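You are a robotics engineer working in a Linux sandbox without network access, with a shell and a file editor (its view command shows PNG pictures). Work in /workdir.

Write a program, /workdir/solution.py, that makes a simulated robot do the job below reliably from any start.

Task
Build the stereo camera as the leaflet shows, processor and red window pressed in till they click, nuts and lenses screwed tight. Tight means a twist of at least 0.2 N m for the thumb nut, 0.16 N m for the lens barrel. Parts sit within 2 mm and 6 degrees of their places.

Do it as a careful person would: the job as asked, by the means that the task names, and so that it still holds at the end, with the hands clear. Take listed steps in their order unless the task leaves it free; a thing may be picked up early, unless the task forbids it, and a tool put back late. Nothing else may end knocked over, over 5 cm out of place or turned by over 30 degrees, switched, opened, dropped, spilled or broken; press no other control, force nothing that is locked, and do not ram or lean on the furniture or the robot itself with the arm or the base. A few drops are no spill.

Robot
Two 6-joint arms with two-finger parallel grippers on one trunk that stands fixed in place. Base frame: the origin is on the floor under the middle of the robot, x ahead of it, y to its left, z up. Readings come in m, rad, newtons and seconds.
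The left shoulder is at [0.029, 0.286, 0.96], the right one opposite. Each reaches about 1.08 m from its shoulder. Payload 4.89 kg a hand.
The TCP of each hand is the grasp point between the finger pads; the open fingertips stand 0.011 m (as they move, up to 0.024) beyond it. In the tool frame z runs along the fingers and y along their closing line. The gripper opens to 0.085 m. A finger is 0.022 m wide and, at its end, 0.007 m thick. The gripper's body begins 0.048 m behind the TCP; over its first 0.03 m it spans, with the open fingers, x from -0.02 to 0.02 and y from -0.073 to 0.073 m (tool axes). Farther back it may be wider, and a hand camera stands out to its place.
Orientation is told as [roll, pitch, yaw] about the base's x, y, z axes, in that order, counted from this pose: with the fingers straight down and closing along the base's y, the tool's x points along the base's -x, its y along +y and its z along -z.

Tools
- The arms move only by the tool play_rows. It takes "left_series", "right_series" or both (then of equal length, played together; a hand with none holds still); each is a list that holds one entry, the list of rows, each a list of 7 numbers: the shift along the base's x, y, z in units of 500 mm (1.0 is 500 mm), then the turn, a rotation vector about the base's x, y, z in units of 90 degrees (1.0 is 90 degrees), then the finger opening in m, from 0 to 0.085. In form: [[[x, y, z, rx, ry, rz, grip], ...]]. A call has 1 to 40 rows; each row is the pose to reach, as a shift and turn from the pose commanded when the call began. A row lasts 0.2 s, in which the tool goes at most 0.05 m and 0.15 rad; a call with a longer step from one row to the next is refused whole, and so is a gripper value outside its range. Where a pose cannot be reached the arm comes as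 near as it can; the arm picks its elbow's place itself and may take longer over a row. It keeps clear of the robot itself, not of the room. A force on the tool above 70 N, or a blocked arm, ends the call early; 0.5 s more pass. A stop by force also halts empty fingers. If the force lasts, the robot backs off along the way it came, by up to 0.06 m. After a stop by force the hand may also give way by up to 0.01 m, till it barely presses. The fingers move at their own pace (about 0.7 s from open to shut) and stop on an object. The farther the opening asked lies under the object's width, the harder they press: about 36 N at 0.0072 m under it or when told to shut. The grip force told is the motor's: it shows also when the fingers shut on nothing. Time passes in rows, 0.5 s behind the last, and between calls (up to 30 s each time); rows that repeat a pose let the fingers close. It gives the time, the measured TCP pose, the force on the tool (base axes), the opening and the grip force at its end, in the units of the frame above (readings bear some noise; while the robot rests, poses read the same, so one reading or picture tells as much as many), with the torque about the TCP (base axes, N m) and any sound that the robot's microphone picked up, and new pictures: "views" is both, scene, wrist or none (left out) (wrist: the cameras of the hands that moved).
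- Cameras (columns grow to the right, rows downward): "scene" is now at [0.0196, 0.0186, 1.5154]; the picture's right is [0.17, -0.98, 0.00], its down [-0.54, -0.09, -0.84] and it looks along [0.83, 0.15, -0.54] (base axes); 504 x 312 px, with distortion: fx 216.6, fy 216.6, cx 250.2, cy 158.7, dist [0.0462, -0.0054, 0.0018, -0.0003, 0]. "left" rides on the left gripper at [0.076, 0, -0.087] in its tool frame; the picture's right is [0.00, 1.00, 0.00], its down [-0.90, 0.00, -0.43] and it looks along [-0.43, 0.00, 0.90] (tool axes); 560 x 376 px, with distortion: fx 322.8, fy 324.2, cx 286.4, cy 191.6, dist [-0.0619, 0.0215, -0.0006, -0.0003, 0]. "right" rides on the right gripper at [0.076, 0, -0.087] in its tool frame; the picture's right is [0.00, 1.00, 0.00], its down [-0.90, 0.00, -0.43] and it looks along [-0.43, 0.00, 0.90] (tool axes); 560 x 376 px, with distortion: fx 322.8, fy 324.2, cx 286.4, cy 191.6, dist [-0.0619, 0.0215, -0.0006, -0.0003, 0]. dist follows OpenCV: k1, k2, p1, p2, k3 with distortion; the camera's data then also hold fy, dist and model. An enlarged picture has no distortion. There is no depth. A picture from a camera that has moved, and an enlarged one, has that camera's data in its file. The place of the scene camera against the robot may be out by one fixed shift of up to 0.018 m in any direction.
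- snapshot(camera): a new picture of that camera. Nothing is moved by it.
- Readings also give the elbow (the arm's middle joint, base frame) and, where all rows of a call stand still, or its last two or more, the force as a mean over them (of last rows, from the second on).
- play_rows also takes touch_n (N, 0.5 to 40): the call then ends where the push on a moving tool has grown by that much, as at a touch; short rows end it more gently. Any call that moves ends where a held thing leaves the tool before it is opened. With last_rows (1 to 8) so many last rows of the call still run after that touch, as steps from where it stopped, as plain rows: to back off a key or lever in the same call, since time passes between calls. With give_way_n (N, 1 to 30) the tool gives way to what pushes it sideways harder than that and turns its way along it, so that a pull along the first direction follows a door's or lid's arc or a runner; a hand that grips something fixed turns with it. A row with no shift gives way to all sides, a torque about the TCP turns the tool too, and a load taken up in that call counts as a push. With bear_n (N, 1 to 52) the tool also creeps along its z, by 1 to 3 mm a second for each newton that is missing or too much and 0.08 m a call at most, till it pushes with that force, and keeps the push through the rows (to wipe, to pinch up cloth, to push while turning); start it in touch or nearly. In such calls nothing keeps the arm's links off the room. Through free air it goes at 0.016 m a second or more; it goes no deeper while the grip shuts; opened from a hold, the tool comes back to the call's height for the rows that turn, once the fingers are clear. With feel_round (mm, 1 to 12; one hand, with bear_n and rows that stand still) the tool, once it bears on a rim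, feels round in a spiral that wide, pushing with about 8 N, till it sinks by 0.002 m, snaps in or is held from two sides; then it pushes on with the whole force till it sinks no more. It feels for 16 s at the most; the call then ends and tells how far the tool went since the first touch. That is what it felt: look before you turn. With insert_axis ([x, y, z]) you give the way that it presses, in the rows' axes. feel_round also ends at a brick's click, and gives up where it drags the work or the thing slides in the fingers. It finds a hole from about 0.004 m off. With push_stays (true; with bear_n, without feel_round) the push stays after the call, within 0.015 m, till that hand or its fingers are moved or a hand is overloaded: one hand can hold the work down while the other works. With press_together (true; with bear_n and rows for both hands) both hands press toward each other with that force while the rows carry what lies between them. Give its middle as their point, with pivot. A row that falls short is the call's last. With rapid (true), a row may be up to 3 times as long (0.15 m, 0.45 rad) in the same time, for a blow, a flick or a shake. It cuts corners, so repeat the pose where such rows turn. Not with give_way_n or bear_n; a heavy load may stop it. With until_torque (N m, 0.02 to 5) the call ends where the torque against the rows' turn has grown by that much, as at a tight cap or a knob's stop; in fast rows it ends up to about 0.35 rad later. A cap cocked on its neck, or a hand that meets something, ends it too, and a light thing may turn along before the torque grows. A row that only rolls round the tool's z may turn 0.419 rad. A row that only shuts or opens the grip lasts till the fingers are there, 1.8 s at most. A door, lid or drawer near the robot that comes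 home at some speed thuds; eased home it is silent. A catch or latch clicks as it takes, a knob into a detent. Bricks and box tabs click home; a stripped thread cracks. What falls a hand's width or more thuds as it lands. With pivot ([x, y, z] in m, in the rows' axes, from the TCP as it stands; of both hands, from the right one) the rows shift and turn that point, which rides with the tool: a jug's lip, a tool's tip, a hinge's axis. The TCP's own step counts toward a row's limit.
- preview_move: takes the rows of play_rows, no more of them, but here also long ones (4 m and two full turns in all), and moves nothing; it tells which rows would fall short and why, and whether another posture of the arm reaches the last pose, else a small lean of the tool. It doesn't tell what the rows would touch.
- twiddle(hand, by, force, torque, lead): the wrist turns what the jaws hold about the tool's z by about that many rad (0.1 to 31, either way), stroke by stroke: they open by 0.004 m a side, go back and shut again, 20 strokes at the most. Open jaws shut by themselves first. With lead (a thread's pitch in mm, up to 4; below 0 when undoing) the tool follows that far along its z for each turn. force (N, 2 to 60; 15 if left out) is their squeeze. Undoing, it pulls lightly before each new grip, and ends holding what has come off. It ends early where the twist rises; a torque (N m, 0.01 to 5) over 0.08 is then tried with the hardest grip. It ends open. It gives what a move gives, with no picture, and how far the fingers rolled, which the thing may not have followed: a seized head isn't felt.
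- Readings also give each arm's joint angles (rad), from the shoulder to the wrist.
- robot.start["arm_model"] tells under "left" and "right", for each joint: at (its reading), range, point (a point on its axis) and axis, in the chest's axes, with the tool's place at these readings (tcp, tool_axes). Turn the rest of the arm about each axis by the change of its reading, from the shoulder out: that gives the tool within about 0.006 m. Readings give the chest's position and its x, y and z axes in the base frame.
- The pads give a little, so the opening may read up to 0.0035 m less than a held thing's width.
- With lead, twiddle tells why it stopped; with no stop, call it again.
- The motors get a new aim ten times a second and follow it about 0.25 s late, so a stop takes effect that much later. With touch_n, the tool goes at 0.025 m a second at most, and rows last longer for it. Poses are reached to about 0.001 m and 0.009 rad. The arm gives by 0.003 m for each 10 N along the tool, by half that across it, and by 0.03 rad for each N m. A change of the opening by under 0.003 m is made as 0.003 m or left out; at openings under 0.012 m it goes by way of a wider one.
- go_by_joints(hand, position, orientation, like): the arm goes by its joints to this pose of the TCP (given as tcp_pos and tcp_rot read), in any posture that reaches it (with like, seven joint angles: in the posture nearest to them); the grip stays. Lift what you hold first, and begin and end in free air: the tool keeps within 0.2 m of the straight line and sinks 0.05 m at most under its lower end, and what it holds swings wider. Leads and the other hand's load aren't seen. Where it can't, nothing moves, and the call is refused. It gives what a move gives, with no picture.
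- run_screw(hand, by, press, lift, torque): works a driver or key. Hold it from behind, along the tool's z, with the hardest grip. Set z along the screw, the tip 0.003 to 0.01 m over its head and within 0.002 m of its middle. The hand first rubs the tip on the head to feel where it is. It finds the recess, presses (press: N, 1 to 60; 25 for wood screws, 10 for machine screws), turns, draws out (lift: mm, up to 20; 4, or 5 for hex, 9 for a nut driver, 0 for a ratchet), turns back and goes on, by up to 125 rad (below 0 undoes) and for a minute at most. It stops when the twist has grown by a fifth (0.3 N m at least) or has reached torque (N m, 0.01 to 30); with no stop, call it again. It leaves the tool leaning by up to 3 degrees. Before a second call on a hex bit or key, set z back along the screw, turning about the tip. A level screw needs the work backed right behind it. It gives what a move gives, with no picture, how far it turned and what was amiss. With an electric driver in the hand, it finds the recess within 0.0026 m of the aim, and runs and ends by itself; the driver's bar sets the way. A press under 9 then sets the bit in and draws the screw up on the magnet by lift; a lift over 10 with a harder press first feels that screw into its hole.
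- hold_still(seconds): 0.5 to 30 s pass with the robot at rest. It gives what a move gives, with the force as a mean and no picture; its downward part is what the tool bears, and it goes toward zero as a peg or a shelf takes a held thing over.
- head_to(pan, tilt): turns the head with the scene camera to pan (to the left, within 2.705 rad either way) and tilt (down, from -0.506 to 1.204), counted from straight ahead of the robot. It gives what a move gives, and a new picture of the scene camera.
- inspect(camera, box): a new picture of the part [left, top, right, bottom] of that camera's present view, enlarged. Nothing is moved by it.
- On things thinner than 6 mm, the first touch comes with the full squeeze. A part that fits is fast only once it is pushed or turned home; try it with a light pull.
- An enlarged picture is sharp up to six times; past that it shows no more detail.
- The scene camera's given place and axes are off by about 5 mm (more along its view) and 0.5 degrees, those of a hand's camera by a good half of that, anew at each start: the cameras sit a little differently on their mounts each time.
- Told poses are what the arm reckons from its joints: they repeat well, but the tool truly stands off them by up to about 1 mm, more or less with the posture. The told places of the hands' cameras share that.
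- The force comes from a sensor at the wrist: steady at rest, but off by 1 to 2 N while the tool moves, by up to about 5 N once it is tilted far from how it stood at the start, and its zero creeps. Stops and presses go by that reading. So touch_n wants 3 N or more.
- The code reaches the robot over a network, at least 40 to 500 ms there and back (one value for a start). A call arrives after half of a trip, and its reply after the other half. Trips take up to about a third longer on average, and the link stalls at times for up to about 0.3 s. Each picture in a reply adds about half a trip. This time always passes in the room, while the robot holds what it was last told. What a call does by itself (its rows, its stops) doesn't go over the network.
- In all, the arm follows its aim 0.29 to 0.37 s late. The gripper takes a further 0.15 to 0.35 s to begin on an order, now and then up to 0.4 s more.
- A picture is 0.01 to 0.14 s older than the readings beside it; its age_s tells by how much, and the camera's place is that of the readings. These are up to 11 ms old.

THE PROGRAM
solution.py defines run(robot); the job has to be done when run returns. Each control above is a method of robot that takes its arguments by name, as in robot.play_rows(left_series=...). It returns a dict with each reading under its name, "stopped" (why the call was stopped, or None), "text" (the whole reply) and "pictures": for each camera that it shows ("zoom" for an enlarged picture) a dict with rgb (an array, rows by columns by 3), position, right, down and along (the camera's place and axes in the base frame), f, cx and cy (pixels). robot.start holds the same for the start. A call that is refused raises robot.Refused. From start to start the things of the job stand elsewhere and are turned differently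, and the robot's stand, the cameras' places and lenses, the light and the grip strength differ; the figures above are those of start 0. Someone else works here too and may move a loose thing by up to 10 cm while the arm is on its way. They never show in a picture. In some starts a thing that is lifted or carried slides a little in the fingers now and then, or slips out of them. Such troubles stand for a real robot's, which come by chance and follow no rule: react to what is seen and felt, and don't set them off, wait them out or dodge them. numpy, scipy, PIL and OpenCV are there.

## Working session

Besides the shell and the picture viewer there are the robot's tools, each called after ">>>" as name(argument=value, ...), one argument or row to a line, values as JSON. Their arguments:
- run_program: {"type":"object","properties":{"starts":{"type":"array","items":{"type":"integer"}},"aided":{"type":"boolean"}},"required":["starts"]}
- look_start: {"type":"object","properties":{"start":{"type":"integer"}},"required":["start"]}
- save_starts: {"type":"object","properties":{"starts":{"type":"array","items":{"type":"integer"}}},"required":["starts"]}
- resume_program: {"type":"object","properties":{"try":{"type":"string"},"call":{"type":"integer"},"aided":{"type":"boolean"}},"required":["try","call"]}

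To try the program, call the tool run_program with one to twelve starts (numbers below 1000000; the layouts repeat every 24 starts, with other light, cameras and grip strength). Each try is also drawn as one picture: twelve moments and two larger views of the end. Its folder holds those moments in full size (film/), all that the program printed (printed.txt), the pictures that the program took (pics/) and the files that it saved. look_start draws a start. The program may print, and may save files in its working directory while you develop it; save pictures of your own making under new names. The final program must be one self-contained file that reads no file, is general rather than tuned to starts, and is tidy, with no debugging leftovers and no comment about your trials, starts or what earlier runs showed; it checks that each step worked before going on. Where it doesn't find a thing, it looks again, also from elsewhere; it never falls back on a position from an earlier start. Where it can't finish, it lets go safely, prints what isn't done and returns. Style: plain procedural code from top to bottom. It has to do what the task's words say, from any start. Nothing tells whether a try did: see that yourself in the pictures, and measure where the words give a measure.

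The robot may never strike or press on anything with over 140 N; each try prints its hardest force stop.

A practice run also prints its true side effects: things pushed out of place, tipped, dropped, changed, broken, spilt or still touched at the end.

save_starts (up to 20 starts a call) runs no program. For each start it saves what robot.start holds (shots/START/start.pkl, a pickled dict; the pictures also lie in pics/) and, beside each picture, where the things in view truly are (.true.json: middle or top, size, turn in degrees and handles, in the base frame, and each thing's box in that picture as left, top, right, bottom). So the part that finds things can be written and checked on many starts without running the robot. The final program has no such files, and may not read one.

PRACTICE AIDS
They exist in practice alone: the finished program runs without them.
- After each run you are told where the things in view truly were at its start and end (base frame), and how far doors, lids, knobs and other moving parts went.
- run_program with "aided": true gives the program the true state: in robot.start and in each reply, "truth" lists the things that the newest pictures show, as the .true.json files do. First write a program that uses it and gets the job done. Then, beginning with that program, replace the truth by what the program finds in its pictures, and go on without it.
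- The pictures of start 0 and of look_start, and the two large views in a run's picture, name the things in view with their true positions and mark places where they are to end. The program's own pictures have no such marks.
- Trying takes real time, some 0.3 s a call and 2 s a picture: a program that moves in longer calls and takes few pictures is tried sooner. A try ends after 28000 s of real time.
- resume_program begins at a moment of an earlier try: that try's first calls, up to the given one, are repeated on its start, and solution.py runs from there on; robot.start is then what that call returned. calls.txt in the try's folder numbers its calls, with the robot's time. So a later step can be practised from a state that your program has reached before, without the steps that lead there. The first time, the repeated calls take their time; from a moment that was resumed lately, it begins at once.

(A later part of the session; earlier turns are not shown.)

```bash
cd /workdir; cat src/40_look.py src/50_plan.py
```

```text
# ---------------------------------------------------------------- Keeping track of the parts

CELL = 10
CELLS = grid((500, 700, 0), CELL).reshape(141, 101, 3) + (700, 0, TABLE)    # the map of the table, a row for each y
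WORKPLACE = (490, 1050)     # from the table's front edge back to the leaflet, and from its right end to the next job


def on_table(points):
    """Where points lie in the table's frame: back from its front edge, along from its right end, and up."""
    return carry(inv(bench["table"]), points)


def in_workplace(points, margin=0):
    return np.all(np.abs(on_table(points)[..., :2] - np.divide(WORKPLACE, 2)) < np.divide(WORKPLACE, 2) + margin, -1)


def cells_at(points):
    """The columns and rows of the map at these points."""
    cells = np.round((points[..., :2] - CELLS[0, 0, :2]) / CELL)
    return np.clip(cells, 0, np.array(CELLS.shape[1::-1]) - 1).astype(np.int32)


def name_of(thing):
    return PARTS[thing["kind"]]["name"]


def height_of(thing):
    return thing["pose"][2, 3] - TABLE


def hull(thing):
    return carry(thing["pose"], PARTS[thing["kind"]]["corners"])


def distance_to(thing, points):
    """How near the points come to the thing, seen from above."""
    footprint = cv2.convexHull(hull(thing)[:, :2].astype(np.float32))
    return min(-cv2.pointPolygonTest(footprint, point[:2].tolist(), True) for point in points)


def block_out(bare, thing):
    cv2.fillConvexPoly(bare, cv2.convexHull(cells_at(hull(thing))), 0)


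def forget(thing):
    things[:] = [other for other in things if other is not thing]


def lose(thing):
    """Notes that it is no longer known how the thing lies, and where to look for it."""
    forget(thing)
    block_out(bench["bare"], thing)
    bench["lost"][thing["kind"]] = thing["pose"]


def loose(kind):
    return [thing for thing in things if thing["kind"] == kind and thing["seat"] is None]


def built(kind, x):
    """The part of this kind that sits at this place along the back plate, if there is one."""
    return next((thing for thing in things if thing["kind"] == kind and thing["seat"] is not None
                 and abs(thing["seat"][0, 3] - x) < 10), None)


def missing(kind):
    return sum(thing["kind"] == kind for thing in things) < max(1, sum(step["kind"] == kind for step in STEPS))


def fallen(thing):
    """Whether the thing is loose, but does not stand upright on the table."""
    return thing["seat"] is None and (thing["pose"][2, 2] < 0.99 or height_of(thing) > 3)


def update(thing, pose):
    """Notes the thing's pose. The back plate and all that is built in go together."""
    thing["pose"] = pose
    if thing["seat"] is not None:
        bench["work"] = pose @ inv(thing["seat"])
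        for other in things:
            if other["seat"] is not None:
                other["pose"] = bench["work"] @ other["seat"]


def solids_around(thing=None):
    solids = [posed(PARTS[other["kind"]]["solids"], other["pose"]) for other in things if other is not thing]
    return np.concatenate([np.zeros((0, 18, 4)), *solids])


# ---------------------------------------------------------------- Looking closely

def camera_pose(picture):
    axes = Rotation.from_matrix(np.column_stack([picture["right"], picture["down"], picture["along"]]))
    return frame(1000 * np.array(picture["position"]), axes.as_rotvec())


def enlarge(camera, box):
    picture = call("inspect", camera=camera, box=[int(edge) for edge in box])["pictures"]["zoom"]
    return {"image": cv2.GaussianBlur(picture["rgb"].astype(np.float32), (0, 0), 0.8), "pose": camera_pose(picture),
            "f": picture["f"], "centre": np.array([picture["cx"], picture["cy"]])}


def zoom(hand, point, radius):
    """An enlarged view from the hand's camera that shows at least the radius around the point."""
    camera, size = dict(hands[hand], pose=tool(hand) @ hands[hand]["mount"]), hands[hand]["size"]
    at, depth = project(camera, point)
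    half = size * np.clip(radius * camera["f"] / depth / size[1], 1 / 12, 1 / 2)
    at = np.clip(at, half, size - half)
    view = enlarge(hand, (*at - half, *at + half))
    fingers = [block(abs(b[0] - a[0]), abs(b[1] - a[1]), a[2], b[2], ((a[0] + b[0]) / 2, (a[1] + b[1]) / 2))
               for a, b in finger_boxes(gap_of(hand))]
    return dict(view, pose=camera["pose"], fingers=posed(fingers, tool(hand), 0.7))


def close_up(hand, thing, margin):
    model = PARTS[thing["kind"]]
    radius = min(model["radius"] + model["height"] / 4 + margin, 70)
    return zoom(hand, carry(thing["pose"], model["height"] / 2 * Z), radius)


def calibrate(hand):
    """Finds how the camera really sits on the hand from where it sees the fingers. Gives the share of their
    edges that bear this out, and the camera's pose in the tool's frame."""
    pose, edges = tool(hand), finger_edges(gap_of(hand))
    views = [zoom(hand, carry(pose, (0, 46 * s, -8)), 24) for s in (1, -1)]
    sights = [(view, in_sight(edges, pose, view, np.zeros((0, 1, 4)))) for view in views]
    shifts = grid((8, 8, 16), 1) @ views[0]["pose"][:3, :3].T
    rough = search([(view, edges[::2]) for view, edges in sights], [pose], shifts, 1)[0]
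    starts = [rough @ frame(along * Z) for along in sorted(grid([12], 1.5)[:, 0], key=abs)]
    seen, share = max((fit(sights, start, (10, 10, 10, 0.01, 0.01, 0.01), start) for start in starts),
                      key=lambda found: found[1])
    return share, inv(seen) @ views[0]["pose"]


def shown(thing, pose, view):
    """Those edges of the thing that the view should show if it had this pose."""
    solids = [posed(PARTS[thing["kind"]]["solids"], pose, -0.7), view["fingers"]]
    for other in things:
        if other is not thing:
            joined = thing["seat"] is not None and other["seat"] is not None
            place = pose @ inv(thing["seat"]) @ other["seat"] if joined else other["pose"]
            solids.append(posed(PARTS[other["kind"]]["solids"], place, 1.2))
    return in_sight(contour(thing["kind"], pose, view["pose"][:3, 3]), pose, view, np.concatenate(solids))


def measure(thing, view, pose, span, swing=0.1, rise=0.3, tilt=0.004):
    """Fits the thing to the view, after a search of span mm and swing rad around the pose. Rise and tilt tell
    how unsure its height and level are. Gives its pose and the share of the edges that bear it out."""
    swing = swing if PARTS[thing["kind"]]["period"] else 0
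    slack = (3, 3, rise, tilt, tilt, 0.1 if swing else 1e-4)
    for grain in (4, 2, 1, 0):
        edges = shown(thing, pose, view)
        if len(edges) < 12:
            return pose, 0
        if grain and span > grain ** 2 - 2:
            step = grain / norm(edges[:, 0, :2], axis=1).max()
            poses = [pose @ frame(turn=turn * Z) for turn in grid([swing], step)]
            pose = search([(view, edges[::grain])], poses, grid((span, span, 0), grain), grain)[0]
            span, swing = min(span, grain), min(swing, step)
    return fit([(view, edges)], pose, slack, pose)


def locate(thing, view, span=8, swing=0.1, needed=0.55):
    """Measures the thing near where it should stand, and tells whether it is there."""
    level = TABLE if thing["seat"] is None else TABLE + thing["seat"][2, 3]
    pose, share = measure(thing, view, upright(thing["pose"], level), span, swing)
    if share > needed:
        update(thing, pose)
    return share > needed


def follow_turn(thing, pivot, view):
    """Finds how far the thing has turned along with a part that was tightened at the pivot."""
    tries = []
    for rough in grid([0.8], 0.2):
        poses = [frame(pivot, turn * Z) @ frame(-pivot) @ thing["pose"] for turn in rough + grid([0.11], 0.02)]
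        edges = shown(thing, poses[len(poses) // 2], view)
        tries.append(search([(view, edges)], poses, grid((2, 2, 0), 2), 2))
    update(thing, max(tries, key=lambda found: found[1])[0])


# ---------------------------------------------------------------- Choosing hand, hold and place

FINGER_ROOM = 16        # how much wider than a part the fingers come down around it
RELEASE_ROOM = 6        # and how much wider they open to let go of it
HIGHEST = TABLE + 130   # the TCP has to get this high over any place that it works at
DEEPEST = 380           # up to this far from the table's front edge a hand can turn freely


@cache
def hand_points(opening):
    boxes = finger_boxes(opening)
    return np.vstack([box_points(boxes[:2], 4), box_points(boxes[2:], 8), box_points(BODY_BOXES, 15)])


def gaps(points, solids):
    """How far each solid lies from the nearest of the points."""
    return heights_over(solids, points).max(1).min(1)


def stretch_left(hand, point, turned=DOWN):
    """How far the arm stays short of its full stretch with the tool over the point."""
    return posture(hand, frame((*point[:2], HIGHEST) - turned[:3, 3]) @ turned)[0]


def strain(hand, pose, opening, solids):
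    """How awkward a pose of the tool is: infinite where the arm can't take it or the hand would touch something."""
    slack, _, roll = posture(hand, pose)
    slack = min(slack, stretch_left(hand, pose[:3, 3], pose))
    if slack < 4 or abs(roll) > 2.85:
        return np.inf
    points = carry(pose, hand_points(opening))
    to_leaflet = WORKPLACE[0] - (on_table(points) @ (1, 0, -0.45)).max()
    points = points[points[:, 2] < max(TABLE + 85, points[:, 2].min() + 1)]
    room = gaps(points, solids[gaps(pose[None, :3, 3], solids) < norm(points - pose[:3, 3], axis=1).max() + 12])
    if np.any(room < 0.5) or points[:, 2].min() < TABLE + 1 or to_leaflet < -10:
        return np.inf
    return 0.5 * abs(roll) + 20 / slack + np.sum(6 / (room[room < 12] + 2) - 6 / 14) + max(0, 2 - to_leaflet / 20)


def cheapest(ways):
    """The possible ones of these ways, by the cost that each begins with."""
    return sorted((way for way in ways if way[0] < np.inf), key=lambda way: way[0])


def holds(kind, pitch, roll):
    """The poses of the tool, in the part's frame, with which it can hold the upright part. To reach farther
    it can lean about its closing line (pitch) and across it (roll)."""
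    model = PARTS[kind]
    leaning = 4 + 4 * np.sin(abs(pitch)) + (model["width"] / 2 + 2) * np.sin(abs(roll))
    fingertip = frame((-7 * np.sign(pitch), 0, tip_reach(model["width"]))) @ DOWN
    return [frame((x, 0, leaning if pitch or roll else model["grip_at"]), yaw * Z)
            @ frame(turn=roll * X) @ frame(turn=pitch * Y) @ fingertip
            for yaw in model["grip_yaws"] for x in ((0, -25, 25) if model["long"] else (0,))]


def takes(thing, start, room=FINGER_ROOM, leans=((0, 0),)):
    """The ways to take the thing at the start, the least awkward first: (cost, hand, hold)."""
    solids, opening = solids_around(thing), PARTS[thing["kind"]]["width"] + room
    return cheapest((strain(hand, start @ hold, opening, solids) + 4 * abs(pitch) + 8 * abs(roll)
                     + 0.04 * abs(carry(hold, 22 * Z)[0]), hand, hold)
                    for pitch, roll in leans for hold in holds(thing["kind"], pitch, roll) for hand in SIDES)


def leaning_takes(thing):
    rolls = (0, 0.15, -0.15, 0.3, -0.3) if thing["kind"] in ("cover", "processor") else (0,)
    return takes(thing, thing["pose"], leans=[(pitch, roll) for pitch in grid([0.61], 0.15)[:, 0] for roll in rolls])


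def alike(kind, pose):
    """The poses in which the part is the same as in this one."""
    return [pose @ frame(turn=turn * Z) for turn in np.arange(0, 2 * pi - 0.01, PARTS[kind]["period"] or pi / 12)]


def direct_way(thing, start, goal):
    """The least awkward way to take the thing from start to goal in one upright hold: (cost, hand, hold, goal)."""
    model, solids, ways = PARTS[thing["kind"]], solids_around(thing), []
    options = takes(thing, start)
    for side in SIDES:
        for cost, hand, hold in [option for option in options if option[1] == side][:24 if model["period"] else 3]:
            ways += [(cost + strain(hand, end @ hold, model["width"] + RELEASE_ROOM, solids)
                      + 0.15 * abs(coordinates(hand, end @ hold) - coordinates(hand, start @ hold))[6], hand, hold, end)
                     for end in alike(thing["kind"], goal)]
    return min(ways, key=lambda way: way[0], default=(np.inf, None, None, None))


def room_map(thing, turned):
    """For each cell of the map: how much bare table there would be around the thing there, turned as in this pose."""
    bare, footprint = bench["bare"].copy(), np.zeros((31, 31), np.uint8)
    for other in things:
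        if other is not thing:
            block_out(bare, other)
    corners = PARTS[thing["kind"]]["corners"] @ turned[:2, :3].T
    cv2.fillConvexPoly(footprint, cv2.convexHull(np.round(15 + corners / CELL).astype(np.int32)), 1)
    return cv2.erode(CELL * (cv2.distanceTransform(bare, cv2.DIST_L2, 5) - 1), footprint, borderValue=0)


def free_spots(thing, toward):
    """Poses in which the thing would stand free on the table, the roomiest and least out of the way first."""
    places, spots = CELLS[::2, ::2].reshape(-1, 3), []
    detour = norm(places - thing["pose"][:3, 3], axis=1) + 1.2 * norm(places - toward, axis=1)
    for turn in grid([pi / 2], pi / 12)[:, 0] if PARTS[thing["kind"]]["period"] else [0]:
        yaw = yaw_of(thing["pose"]) + turn
        room = room_map(thing, frame(turn=yaw * Z))[::2, ::2].ravel()
        spots += [(way / 100 + 60 / gap + abs(turn), place, yaw)
                  for way, gap, place in zip(detour, room, places) if gap > 12]
    return (frame(place, yaw * Z) for _, place, yaw in cheapest(spots))


def stopover(thing, hand, hold, toward, suits=lambda spot: True):
    """A free spot where this hold can set the thing down and that suits what is to come, if there is one."""
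    solids, opening = solids_around(thing), PARTS[thing["kind"]]["width"] + FINGER_ROOM
    spots = (spot for spot in free_spots(thing, toward)
             if stretch_left(hand, spot[:3, 3]) > 20 and suits(spot) and strain(hand, spot @ hold, opening, solids) < 4)
    return next(spots, None)


def grip_lines(kind, tilt):
    """Where to hold a part that is to be put down at this tilt: the tool's yaws, the solid that the pads meet
    and points along the middle of it. The processor stays lying only on a long side, so it is laid by its ends."""
    model = PARTS[kind]
    if kind == "processor" and abs(tilt) > 1:
        return (0, pi), model["solids"][1], grid((10, 0, 0), 1) + Z
    yaws = np.arange(4) * pi / 2 if kind == "processor" else model["grip_yaws"]
    return yaws, model["solids"][0], np.outer(np.arange(*ends_of(model["solids"][0])) + 0.5, Z)


def turning_holds(thing, tilt):
    """The holds that can take a fallen part as it lies and put it down at this tilt from upright, with the
    fingertips clear of what is under it both times: (cost, hold, width, the part's pose over the new spot)."""
    model, floor = PARTS[thing["kind"]], hull(thing)[:, 2].min()
    yaws, solid, core = grip_lines(thing["kind"], tilt)
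    for yaw in yaws:
        turned = frame(turn=yaw * Z)
        width, tips = width_of(solid, turned[:3, 1]), carry(turned, grid((12, 0, 20), 1.5) + 15 * Z)
        laid = frame(turn=tilt * Y) @ inv(turned) @ frame(-model["height"] / 2 * Z)
        laid = raised(laid, -carry(laid, model["corners"])[:, 2].min())
        for lean in grid([1.16], 0.115)[:, 0]:
            fingers = turned @ frame(turn=(lean - tilt) * Y)
            slope, steepness = (thing["pose"] @ fingers)[2, 1:3]
            if steepness < 0.4 or abs(slope) > 0.5:
                continue
            on_pad = (core - tips[:, None]) @ fingers[:3, :3]
            contact = np.sum((np.abs(on_pad[..., 0]) < 9.5) & (on_pad[..., 2] > 1.5), 1)
            merit = np.minimum(contact, 12) - 0.1 * np.abs(on_pad[..., 0].mean(1))
            corners = tips[:, None] + carry(fingers, grid((1, 1, 0), 1) * (11, width / 2 + 14, 0))
            merit *= (abs(tilt) > 1 or corners[..., 2].min(1) > 2.5) & (carry(laid, corners)[..., 2].min(1) > 1.5)
            height = carry(thing["pose"], corners)[..., 2].min(1) - floor
            for best in {np.argmax(merit * (height > margin)) for margin in (1.5, 3.5, 6, 11)}:
                if merit[best] > 3.5 and height[best] > 1.5:
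                    cost = 30 / merit[best] + lean ** 2 + np.arccos(min(steepness, 1)) ** 2 + 6 * abs(slope)
                    hold = frame(tips[best]) @ fingers @ frame(tip_reach(width) * Z) @ DOWN
                    yield cost + 6 * abs(tilt), hold, width, laid


def way_up(thing):
    """How to put a fallen part down upright, or at least nearer to that, if there is a way: (hand, hold, width,
    room, new pose). It is put down with the hand leaning sideways, so that the wrist keeps clear of the table."""
    lying, solids = np.arccos(min(thing["pose"][2, 2], 1)), solids_around(thing)
    for tilts in ((0, 0.25, -0.25), (1.72, -1.72), (pi,))[:1 + (lying > 0.6) + (lying > 2.2)]:
        options = [option for tilt in tilts for option in turning_holds(thing, tilt)]
        for room in (FINGER_ROOM, FINGER_ROOM / 2, FINGER_ROOM / 4):
            ways = cheapest((cost + strain(hand, thing["pose"] @ hold, width + room, solids), hand, hold, width, laid)
                            for cost, hold, width, laid in options for hand in SIDES)
            for _, hand, hold, width, laid in ways[:4]:
                for yaw in (pi / 2, -pi / 2):
                    stand_in = dict(thing, pose=frame(thing["pose"][:3, 3], yaw * Z))
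                    spot = stopover(stand_in, hand, laid @ hold, (720, 240 * SIDES[hand], TABLE))
                    if spot is not None:
                        return hand, hold, width, room, spot @ laid
    return None


# ---------------------------------------------------------------- Getting about

def route(hand, goal):
    """The poses of the tool from here to the goal that take its load round other things rather than over them."""
    load, ends = hands[hand]["load"], [aim(hand), goal]
    if not load:
        return ends
    first, last = (end @ hands[hand]["in_hand"] for end in ends)
    tight = np.minimum(room_map(load, first), room_map(load, last)) < 5
    nodes = [cell for cell in CELLS[::4, ::4][~tight[::4, ::4]]
             if all(stretch_left(hand, cell, end) > 40 for end in ends)]
    nodes = np.array([first[:3, 3], last[:3, 3], *nodes])[:, :2]
    cells = cells_at(np.linspace(nodes[:, None], nodes, 40))
    lengths = norm(nodes[:, None] - nodes, axis=2) * (1 + 10 * tight[cells[..., 1], cells[..., 0]].mean(0))
    before, path = shortest_path(lengths + 60, indices=0, return_predecessors=True)[1], [1]
    while path[0]:
        path.insert(0, before[path[0]])
    covered = np.cumsum(norm(np.diff(nodes[path], axis=0), axis=1))
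    start, end = (coordinates(hand, pose) for pose in ends)
    for node, share in zip(path[1:-1], covered / (covered[-1] + 1e-9)):
        aside = nodes[node] - nodes[0] - share * (nodes[1] - nodes[0])
        ends.insert(-1, frame((*aside, 0)) @ pose_at(start + share * (end - start)))
    return ends


def clear_height(hand, stations):
    """The height of the TCP at which the hand and its load pass over all that is near the way through these poses."""
    load, leaning = hands[hand]["load"], max(station[2, 2] for station in stations) > -0.99
    way = np.concatenate([np.linspace(a[:3, 3], b[:3, 3], 30) for a, b in zip(stations, stations[1:] + stations[-1:])])
    reach = max(160 if leaning else 70, PARTS[load["kind"]]["radius"] + 45 if load else 0)
    top = max([TABLE + 10] + [hull(thing)[:, 2].max() for thing in things
                              if thing is not load and distance_to(thing, way) < reach])
    if not load:
        return top + 55
    corners = carry(hands[hand]["in_hand"], PARTS[load["kind"]]["corners"])
    return top + (28 if leaning else 12) - min((corners @ station[2, :3]).min() for station in stations)


def go(hand, goal, pace=45):
    """A move through free air, which nothing should stop."""
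    if not move(hand, goal, pace):
        raise Setback(f"the {hand} arm was stopped: {bench['readings']['stopped']}")


def settle(hand, goal):
    """The arm is set in whole millimetres and half degrees: trims it to the setting nearest to the goal."""
    grain = np.repeat([1, pi / 360], (3, 4))
    steps = np.round((coordinates(hand, goal) - coordinates(hand, tool(hand))) / grain)
    if steps.any():
        go(hand, pose_at(coordinates(hand, aim(hand)) + grain * steps), 4)


def cross(hand, goal):
    """Goes up, across and down to the goal."""
    stations, pace = route(hand, goal), 18 if hands[hand]["load"] else 45
    level = clear_height(hand, stations)
    for index, station in enumerate(stations):
        if station[2, 3] < level - 1 or 0 < index < len(stations) - 1:
            go(hand, raised(station, max(0, level - station[2, 3])), pace)
    go(hand, goal, pace)


def in_the_open(x, y, height):
    """The place at this height over the table, drawn back from the leaflet and the wall."""
    return frame((x, y, TABLE + height) - max(0, on_table((x, y, 0))[0] - DEEPEST) * bench["table"][:3, 0])


def park(hand):
    cross(hand, in_the_open(470, 430 * SIDES[hand], 230) @ DOWN)
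    hands[hand]["out"] = False


def travel(hand, goal):
    """Crosses to the goal once the other arm has made room."""
    for other in SIDES:
        if other != hand and hands[other]["out"]:
            park(other)
    hands[hand]["out"] = True
    cross(hand, goal)


def rise_over(hand, x, y, height=260, yaw=0):
    """Takes the camera high over this place; far places are looked at from nearer by, with the hand leaning."""
    place = in_the_open(np.clip(x, 400, 820), np.clip(y, -520, 520), height)
    travel(hand, place @ frame(turn=-0.25 * (x > 780) * Y) @ frame(turn=yaw * Z) @ DOWN)
    if hands[hand]["opening"] < 85:
        set_fingers(hand, 85)


def hand_for(pose):
    return "left" if pose[1, 3] > 0 else "right"


# ---------------------------------------------------------------- Searching

def seek(kind, place):
    """Looks from three sides for a part that may lie anyhow around the place, and notes it if it is there."""
    hand, (x, y), views = hand_for(place), place[:2, 3], []
    for yaw in (-1.7, 0, 1.7):
        rise_over(hand, x - 25 * np.cos(yaw), y - 25 * np.sin(yaw), 170, yaw)
        views.append(zoom(hand, (x, y, TABLE + 15), max(80, 1.2 * PARTS[kind]["radius"])))
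    thing = make_out(kind, views, place)
    if thing is None:
        return
    thing["pose"] = raised(thing["pose"], max(0, TABLE - hull(thing)[:, 2].min()))
    if thing["pose"][2, 2] > 0.99:
        seat = inv(bench["work"]) @ thing["pose"] if "work" in bench else None
        if height_of(thing) < 3:
            thing["pose"] = upright(thing["pose"], TABLE)
        elif seat is not None and any(is_in_place(kind, seat, step) for step in STEPS):
            thing["seat"] = upright(seat, seat[2, 3])
    things.append(thing)


def is_in_place(kind, seat, step):
    """Whether a part in this pose on the back plate sits as the step would put it."""
    period = PARTS[kind]["period"]
    turn = wrap(yaw_of(seat) * 2 * pi / period) * period / (2 * pi) if period else 0
    return (step["kind"] == kind and norm(seat[:2, 3] - (step["x"], 0)) < 2 and abs(turn) < 0.1
            and step["home"] - 2 < seat[2, 3] < step["rest"] + 1.5)


def scan(hand, x, y, height=260, wanted=None):
    """Looks at the table from over this place. While a part of the wanted kind is missing, whatever lies
    there and is no upright part is looked at closely."""
    rise_over(hand, x, y, height)
    for place in look_around(hand):
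        if wanted and missing(wanted):
            seek(wanted, place)


def survey(shift=0, wanted=None):
    """Looks over the whole table within reach, or until a part of the wanted kind is found."""
    for hand in sorted(SIDES, key=lambda hand: not hands[hand]["out"]):
        for row, x in enumerate((810, 660, 530, 400)):
            for y in SIDES[hand] * np.array([400, 230, 70])[::(-1) ** row]:
                if in_workplace((x, y, 0), 60) and not loose(wanted):
                    scan(hand, x - shift / 4, y + shift, 260 + abs(shift) / 2, wanted)


def hunt(kind, last):
    """Looks for a part around the pose in which it was lost. What seems to stand just there is looked at closely."""
    scan(hand_for(last), last[0, 3] - 60, last[1, 3], wanted=kind)
    for thing in loose(kind):
        if norm((thing["pose"] - last)[:2, 3]) < 6 and not fallen(thing):
            forget(thing)
    if missing(kind):
        seek(kind, last)
```

```bash
cd /workdir; cat src/00_head.py src/30_arm.py src/60_handle.py; tail -n 40 src/50_plan.py | head -5; cat src/20_vision.py
```

```text
"""Builds the stereo camera of the leaflet.

Lengths are in mm, angles in rad, and a pose is a 4 x 4 matrix in the robot's base frame.
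"""
from functools import cache

import cv2
import numpy as np
from numpy import pi
from numpy.linalg import inv, norm
from scipy.ndimage import binary_dilation, gaussian_filter1d
from scipy.sparse.csgraph import shortest_path
from scipy.spatial.transform import Rotation

X, Y, Z = np.eye(3)
DOWN = np.diag([-1.0, 1.0, -1.0, 1.0])
SIDES = {"left": 1, "right": -1}
TABLE = 740

bench = {}      # the robot, its newest readings and what is known of the table
hands = {}      # for each hand: its camera, the opening asked of it and what it holds
things = []     # the parts that were found: kind, pose and, once built in, the seat on the back plate


class Setback(Exception):
    """A step did not go as it should."""


# ---------------------------------------------------------------- Geometry

def frame(shift=(0, 0, 0), turn=(0, 0, 0)):
    pose = np.eye(4)
    pose[:3, :3] = Rotation.from_rotvec(turn).as_matrix()
    pose[:3, 3] = shift
    return pose


def carry(pose, points):
    return np.asarray(points, float) @ pose[:3, :3].T + pose[:3, 3]


def twist(pose):
    """The shift and the rotation vector of a pose."""
    return np.r_[pose[:3, 3], Rotation.from_matrix(pose[:3, :3]).as_rotvec()]


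def raised(pose, height):
    return frame(height * Z) @ pose


def yaw_of(pose):
    return np.arctan2(pose[1, 0], pose[0, 0])


def upright(pose, height):
    """The same place and yaw, but level and at this height."""
    return frame((*pose[:2, 3], height), yaw_of(pose) * Z)


def wrap(angle):
    return (angle + pi) % (2 * pi) - pi


def grid(spans, step):
    """The points of a grid that reaches so far to either side along each axis."""
    axes = [step * np.arange(-(span // step), span // step + 1) for span in spans]
    return np.stack(np.meshgrid(*axes), -1).reshape(-1, len(spans))


def box_points(boxes, step):
    return np.concatenate([np.stack(np.meshgrid(*(np.linspace(a, b, int(abs(b - a) / step) + 2)
                                                  for a, b in zip(*box))), -1).reshape(-1, 3) for box in boxes])


def block(sx, sy, low, high, at=(0, 0), radius=0):
    """An upright convex solid, as the planes that bound it: a box, grown sideways by a radius."""
    angles = np.arange(16) * pi / 8
    normals = np.column_stack([np.cos(angles), np.sin(angles)])
    reach = np.abs(normals) @ [sx / 2, sy / 2] + radius + normals @ at
    walls = np.column_stack([normals, np.zeros(16), -reach])
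    return np.vstack([walls, [0, 0, 1, -high], [0, 0, -1, low]])


def drum(radius, low, high, at=(0, 0)):
    return block(0, 0, low, high, at, radius)


def ends_of(solid):
    """The heights of a solid's bottom and top."""
    return solid[17, 3], -solid[16, 3]


def width_of(solid, direction):
    return -2 * solid[np.argmax(solid[:, :3] @ direction), 3]


def corners_of(solid):
    walls = np.stack([solid[:16], np.roll(solid[:16], 1, 0)], 1)
    return [(x, y, z) for x, y in np.linalg.solve(walls[..., :2], -walls[..., 3:])[..., 0] for z in ends_of(solid)]


def posed(solids, pose, grow=0):
    """The solids in a pose, with their walls moved out by grow; their ends only ever move in."""
    solids = np.asarray(solids) @ inv(pose)
    solids[..., 3] -= np.r_[np.full(16, grow), min(grow, 0), min(grow, 0)]
    return solids


def heights_over(solids, points):
    """For each solid, plane and point: how far the point lies outside the plane."""
    return solids[..., :3] @ points.T + solids[..., 3:]


def hidden(points, eye, solids):
    """Which points the solids hide from the eye."""
    start = heights_over(solids, points)
    change = heights_over(solids, eye[None]) - start
    crossing = -start / np.where(np.abs(change) < 1e-9, 1e-9, change)
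    enter = np.where(change <= -1e-9, crossing, 0).max(1)
    leave = np.where(change > -1e-9, crossing, 1).min(1)
    return (enter < leave).any(0)


# ---------------------------------------------------------------- Moving the arms

def call(control, **arguments):
    try:
        reply = getattr(bench["robot"], control)(**arguments)
    except bench["robot"].Refused as refusal:
        raise Setback(f"{control} was refused: {refusal}")
    sounds = reply["text"].partition("heard:")[2]
    bench["clicked"] |= "snap" in sounds or "click" in sounds
    if "left_tcp_pos" in reply:
        bench["readings"] = reply
        for hand, state in hands.items():
            if state["load"]:
                state["load"]["pose"] = tool(hand) @ state["in_hand"]
    return reply


def reading(hand, name):
    return np.array(bench["readings"][f"{hand}_{name}"], float)


def gap_of(hand):
    return 1000 * reading(hand, "opening")


def tool(hand):
    turn = Rotation.from_euler("xyz", reading(hand, "tcp_rot")).as_rotvec()
    return frame(1000 * reading(hand, "tcp_pos"), turn) @ DOWN


def aim(hand):
    """The pose last commanded, from which rows are counted."""
    return hands[hand]["aim"]


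def posture(hand, pose):
    """For a pose of the tool: how far the arm stays short of its full stretch and of the table, its heading
    and the wrist's roll."""
    wrist = carry(pose, -242 * Z) - hands[hand]["shoulder"]
    heading = np.arctan2(wrist[1], wrist[0]) + SIDES[hand] * np.arcsin(134 / max(norm(wrist[:2]), 134))
    across = np.array([-np.sin(heading), np.cos(heading), 0])
    link = np.cross(pose[:3, 2], across)
    link /= norm(link)
    joint = wrist - 100 * link - (wrist @ across) * across
    slack = min(816.8 - norm(joint), joint[2] + hands[hand]["shoulder"][2] - TABLE - 100)
    return slack, heading, np.arctan2(-link @ pose[:3, 1], -link @ pose[:3, 0])


def coordinates(hand, pose):
    """A pose as place, lean and yaw, with the yaw counted the way that the wrist can get there."""
    axis = np.cross(-Z, pose[:3, 2])
    lean = axis * np.arccos(min(-pose[2, 2], 1.0)) / (norm(axis) + 1e-12)
    _, heading, roll = posture(hand, pose)
    yaw = heading + roll + wrap(yaw_of(frame(turn=-lean) @ pose @ DOWN) - heading - roll)
    return np.r_[pose[:3, 3], lean, yaw]


def pose_at(station):
    """The pose that has these coordinates."""
    return frame(station[:3], station[3:6]) @ frame(turn=station[6] * Z) @ DOWN


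def play(hand, poses, **options):
    """Takes the tool through the poses, a row each."""
    start, turn, rows = aim(hand), np.zeros(3), []
    for pose in poses:
        short = twist(pose @ inv(start))[3:]
        turn = short if norm(short - turn) < pi else short * (1 - 2 * pi / norm(short))
        rows.append([*(pose - start)[:3, 3] / 500, *turn / (pi / 2), hands[hand]["opening"] / 1000])
    reply = call("play_rows", **{f"{hand}_series": [rows]}, **options)
    told, real, stopped = poses[-1].copy(), tool(hand), reply["stopped"]
    if norm(twist(told @ inv(real))[3:]) > 0.03 or stopped and "row's line" not in stopped:
        told = real
    miss = (real - told)[:3, 3]
    told[:3, 3] += miss * np.where(np.abs(miss) > 1.3, 1, 0.3)
    hands[hand]["aim"] = told
    load = hands[hand]["load"]
    if load and ("left the tool" in (stopped or "") or gap_of(hand) < PARTS[load["kind"]]["width"] - 5):
        let_go(hand, FINGER_ROOM)
        lose(load)
        raise Setback(f"the {PARTS[load['kind']]['name']} slipped out of the fingers")
    return reply


def move(hand, goal, pace=45, **options):
    """Goes straight to the goal, by at most pace mm a row, and tells whether nothing stopped it."""
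    start, end = coordinates(hand, aim(hand)), coordinates(hand, goal)
    way = end - start
    count = int(max(norm(way[:3]) / pace, (norm(way[3:6]) + abs(way[6])) / 0.13)) + 1
    speeds = np.r_[0.25, 0.6, np.ones(count - 1), 0.5, 0.15] if count > 1 and pace > 10 else np.ones(count)
    stations = start + np.outer(np.r_[np.cumsum(speeds) / speeds.sum(), 1], way)
    poses = [pose_at(station) for station in stations]
    for rows in np.array_split(np.array(poses), len(poses) // 41 + 1):
        if play(hand, rows, **options)["stopped"]:
            return False
    return True


def set_fingers(hand, opening):
    hands[hand]["opening"] = float(np.clip(opening, 0, 85))
    play(hand, [aim(hand)] * 3)


def let_go(hand, room):
    load, hands[hand]["load"] = hands[hand]["load"], None
    set_fingers(hand, max(PARTS[load["kind"]]["width"], gap_of(hand)) + room)


def bear(hand, force):
    """Pushes along the fingers with this force for a moment."""
    play(hand, [aim(hand)] * 10, bear_n=force)


def roll_of(hand):
    return posture(hand, tool(hand))[2]


def spin(hand, start, end, pace, lead=0, **options):
    """From the start pose, rolls the wrist to the end by at most pace a row, rising by the lead for each turn.
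    Tells what stopped it, if anything."""
    angle = end - roll_of(hand)
    speeds = np.r_[0, 0, np.minimum([0.05, 0.15, 0.3], pace), np.full(int(abs(angle) / pace), pace)]
    turns = angle * np.cumsum(speeds) / speeds.sum()
    poses = [raised(start @ frame(turn=-turn * Z), lead * turn / (2 * pi)) for turn in turns]
    return play(hand, poses, **options)["stopped"]


# ---------------------------------------------------------------- Taking and putting down

def hover(hand, thing, hold, opening):
    """Brings the opened fingers over the thing."""
    hands[hand]["opening"] = opening
    travel(hand, raised(thing["pose"] @ hold, np.ptp(hull(thing)[:, 2]) + 10))


def grip(hand, thing, hold, width):
    """Lowers the fingers around the thing and shuts them on it, where it is this wide."""
    goal = thing["pose"] @ hold
    go(hand, raised(goal, np.ptp(hull(thing)[:, 2])))
    if not move(hand, goal, 4, touch_n=6):
        if tool(hand)[2, 3] > goal[2, 3] + 3:
            lose(thing)
            raise Setback(f"the fingers met something beside the {name_of(thing)}")
        move(hand, raised(tool(hand), 1), 4)
    set_fingers(hand, 0)
    if not -2.5 < gap_of(hand) - width < 7:
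        lose(thing)
        raise Setback(f"the fingers missed the {name_of(thing)}")
    hands[hand].update(load=thing, in_hand=inv(tool(hand)) @ thing["pose"])


def pick(hand, thing, hold):
    """Measures an upright part from above, grips it and measures how it sits in the fingers."""
    width = PARTS[thing["kind"]]["width"]
    hover(hand, thing, hold, width + FINGER_ROOM)
    if not locate(thing, close_up(hand, thing, 14)):
        lose(thing)
        raise Setback(f"the {name_of(thing)} is not where it was")
    grip(hand, thing, hold, width)
    pose, share = measure(thing, close_up(hand, thing, 3), thing["pose"], 3, 0.05, 0.2)
    if share > 0.4:
        thing["pose"] = pose
    hands[hand].update(in_hand=inv(tool(hand)) @ thing["pose"], share=max(share, 0.5))


def check_hold(hand):
    """Measures again how the load sits in the fingers, which may have changed only a little."""
    thing = hands[hand]["load"]
    pose, share = measure(thing, close_up(hand, thing, 3), thing["pose"], 2, 0.03, tilt=0.01)
    slide = twist(inv(thing["pose"]) @ pose)
    if norm(slide[:3]) > 0.6 or norm(slide[3:]) > 0.02 or share < 0.65 * hands[hand]["share"]:
        raise Setback(f"the {name_of(thing)} has slid in the fingers")
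    thing["pose"], hands[hand]["in_hand"] = pose, inv(tool(hand)) @ pose


def set_down(hand, spot):
    """Lowers the load on to the spot by feel, lets go and rises clear of it."""
    thing = hands[hand]["load"]
    travel(hand, raised(spot @ inv(hands[hand]["in_hand"]), 12))
    move(hand, raised(aim(hand), -18), 1.5, touch_n=4)
    let_go(hand, FINGER_ROOM)
    rise = np.ptp(hull(thing)[:, 2]) + 10
    if fallen(thing):
        lose(thing)
    else:
        thing["pose"] = upright(thing["pose"], TABLE)
    go(hand, raised(aim(hand), rise), 10)


def set_aside(hand):
    load = hands[hand]["load"]
    spot = stopover(load, hand, inv(hands[hand]["in_hand"]), load["pose"][:3, 3])
    if spot is None:
        raise Setback(f"there is no room to put the {name_of(load)} down")
    set_down(hand, spot)


def relay(thing, toward, suits):
    """Moves the thing to a free spot on the table that suits, and tells whether there was a way to."""
    for _, hand, hold in takes(thing, thing["pose"])[:1] or leaning_takes(thing)[:8]:
        spot = stopover(thing, hand, hold, toward, suits)
        if spot is not None:
            pick(hand, thing, hold)
            set_down(hand, spot)
            return True
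    return False


def make_room(thing, pose):
    """Moves one of the loose parts that stand next to the thing, in this pose, out of the way."""
    there = dict(thing, pose=pose)
    for gap, other in cheapest((distance_to(there, hull(other)), other) for other in things
                               if other is not thing and other["seat"] is None and not fallen(other)):
        if gap < 60 and relay(other, other["pose"][:3, 3], lambda spot: distance_to(there, [spot[:3, 3]]) > 80):
            return
    if fallen(thing):
        lose(thing)
    raise Setback(f"neither hand can get at the {name_of(thing)} or its place")


def turn_up(thing):
    """Puts a fallen part down more upright, or first makes room to get at it. It is then to be looked at again."""
    way = way_up(thing)
    if way is None:
        make_room(thing, thing["pose"])
    else:
        hand, hold, width, room, spot = way
        hover(hand, thing, hold, width + room)
        grip(hand, thing, hold, width)
        set_down(hand, spot)
    lose(thing)


def recover():
    """Looks for the parts that were lost, and stands up those that have fallen over or on to something."""
    for _ in range(6):
        while bench["lost"]:
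            hunt(*bench["lost"].popitem())
        lying = [thing for thing in things if fallen(thing)]
        if not lying:
            return
        turn_up(lying[0])
    raise Setback(f"the {name_of(lying[0])} does not stay upright")


def find(kind):
    """The loose parts of this kind; if none is known, the table is searched again from other places."""
    recover()
    for shift in (0, 70, -70):
        if not loose(kind):
            survey(shift, kind)
            recover()
    if not loose(kind):
        raise Setback(f"no {PARTS[kind]['name']} is to be seen")
    return loose(kind)


def fetch(kind, goal):
    """Takes up a part of this kind with a hand and hold that can put it at the goal. Where it stands too far
    for that, it is first brought nearer. Gives the hand and the pose, alike to the goal, to put the part in."""
    for _ in range(4):
        ways = [(direct_way(thing, thing["pose"], goal), thing) for thing in find(kind)]
        (cost, hand, hold, end), thing = min(ways, key=lambda way: (way[0][0], norm((way[1]["pose"] - goal)[:3, 3])))
        if cost < np.inf:
            pick(hand, thing, hold)
            return hand, end
        able = {hand for end in alike(kind, goal)[:2] for _, hand, _ in takes(thing, end, RELEASE_ROOM)}
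        if not able:
            make_room(thing, goal)
        elif not relay(thing, goal[:3, 3], lambda spot: any(stretch_left(hand, spot[:3, 3]) > 25 for hand in able)):
            make_room(thing, thing["pose"])
    raise Setback(f"no way was found to bring the {PARTS[kind]['name']} to its place")


            thing["seat"] = upright(seat, seat[2, 3])
    things.append(thing)


def is_in_place(kind, seat, step):
# ---------------------------------------------------------------- Measuring a part by its edges

def project(view, points):
    """Where points show in a view, and how far off they are."""
    seen = carry(inv(view["pose"]), points)
    depth = np.maximum(seen[..., 2], 1.0)
    return view["centre"] + view["f"] * seen[..., :2] / depth[..., None], depth


def sample(image, at):
    return cv2.remap(image, at.astype(np.float32), None, cv2.INTER_LINEAR, borderMode=cv2.BORDER_REPLICATE)


def outline(edges, pose, view):
    """Where the edges show in a view, and the outward normal of each there."""
    at, along, out = (project(view, carry(pose, edges[:, 0] + step))[0]
                      for step in (0, 0.1 * edges[:, 1], 0.1 * edges[:, 2]))
    normal = (along - at)[:, ::-1] * [1, -1]
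    normal *= (np.sign(np.sum(normal * (out - at), 1)) / (norm(normal, axis=1) + 1e-12))[:, None]
    return at, normal


def in_sight(edges, pose, view, solids):
    """The edges that face the camera, lie in the picture and are not behind one of the solids."""
    points, eye = carry(pose, edges[:, 0]), view["pose"][:3, 3]
    rays = (eye - points) @ pose[:3, :3]
    facing = np.sum(edges[:, 3] * rays, 1) > 0.03 * norm(rays, axis=1)
    at = project(view, points)[0]
    inside = np.all((at > 6) & (at < np.array(view["image"].shape[1::-1]) - 7), 1)
    return edges[(facing | ~edges[:, 3].any(1)) & inside & ~hidden(points, eye, solids)]


def strength(change, edges):
    """How well a change of colour from outside to inside speaks for each edge."""
    return np.where(edges[:, 4].any(1), np.einsum("snc,nc->sn", change, edges[:, 4]), norm(change, axis=2) / 1.7)


def search(sights, poses, shifts, grain):
    """Of these poses, each moved by each shift, the one whose edges agree best with the views, and its score."""
    scores = np.tile(-0.3 * norm(shifts, axis=1), (len(poses), 1))
    for view, edges in sights:
        scale = view["f"] / project(view, carry(poses[0], edges[:, 0].mean(0)))[1]
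        image = cv2.GaussianBlur(view["image"], (0, 0), max(0.4 * grain * scale, 0.3))
        for score, pose in zip(scores, poses):
            across = outline(edges, pose, view)[1] * max(0.7 * grain * scale, 1)
            at = project(view, carry(pose, edges[:, 0]) + shifts[:, None])[0]
            change = sample(image, at - across) - sample(image, at + across)
            score += np.sum(np.tanh(strength(change, edges) / 25) - 0.4, 1)
    best_pose, best_shift = np.unravel_index(scores.argmax(), scores.shape)
    return frame(shifts[best_shift]) @ poses[best_pose], scores.max()


def match(view, edges, pose, reach):
    """Looks across each edge for its step in the picture: gives the points, their pixels and their normals."""
    at, normal = outline(edges, pose, view)
    span = reach * view["f"] / np.median(project(view, carry(pose, edges[:, 0]))[1])
    steps = 0.5 * np.arange(-int(2 * span) - 5, int(2 * span) + 6)
    profiles = sample(view["image"], at + steps[:, None, None] * normal)
    slope = strength(-8 * gaussian_filter1d(profiles, 2.0, axis=0, order=1, mode="nearest"), edges).T
    before, here, after = slope[:, :-2], slope[:, 1:-1], slope[:, 2:]
    merit = np.where((here >= before) & (here > after), here, 0) * np.exp(-0.5 * (steps[1:-1] / (0.8 * span + 1)) ** 2)
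    offset = steps[1:-1] + 0.25 * (before - after) / np.minimum(before - 2 * here + after, -1e-9)
    offset = np.take_along_axis(offset, merit.argmax(1)[:, None], 1)
    found = merit.max(1) > np.where(edges[:, 4].any(1), 3, 6)
    return edges[found, 0], (at + offset * normal)[found], normal[found]


def fit(sights, pose, slack, prior):
    """Fits the pose to the views, within the slack (three shifts, three turns) of the prior one.
    Gives the pose and the share of the edges that were found where it puts them."""
    slack = np.array(slack, float)
    pixel = max(project(view, pose[:3, 3])[1] / view["f"] for view, _ in sights)
    tolerance = max(0.3, 0.9 * pixel)
    for reach in tolerance * np.array([5, 3.3, 2, 1.3]):
        matches = [(view, *match(view, edges, pose, reach)) for view, edges in sights]
        for _ in range(4):
            slopes, misses = [], []
            for view, points, pixels, normals in matches:
                to_camera = inv(view["pose"]) @ pose
                seen = carry(to_camera, points)
                ray = seen[:, :2] / seen[:, 2:]
                misses.append(np.sum((ray - (pixels - view["centre"]) / view["f"]) * normals, 1) * seen[:, 2])
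                push = np.column_stack([normals, -np.sum(normals * ray, 1)]) @ to_camera[:3, :3]
                slopes.append(np.hstack([push, np.cross(points, push)]))
            slopes, misses = np.concatenate(slopes), np.concatenate(misses)
            weighted = slopes.T / (tolerance * (1 + (misses / max(reach / 4, 0.3)) ** 2)) ** 2
            step = np.linalg.solve(weighted @ slopes + np.diag(slack ** -2),
                                   -weighted @ misses - twist(inv(prior) @ pose) / slack ** 2)
            pose = pose @ frame(step[:3], step[3:])
    return pose, np.sum(np.abs(misses) < tolerance) / sum(len(edges) for _, edges in sights)
```

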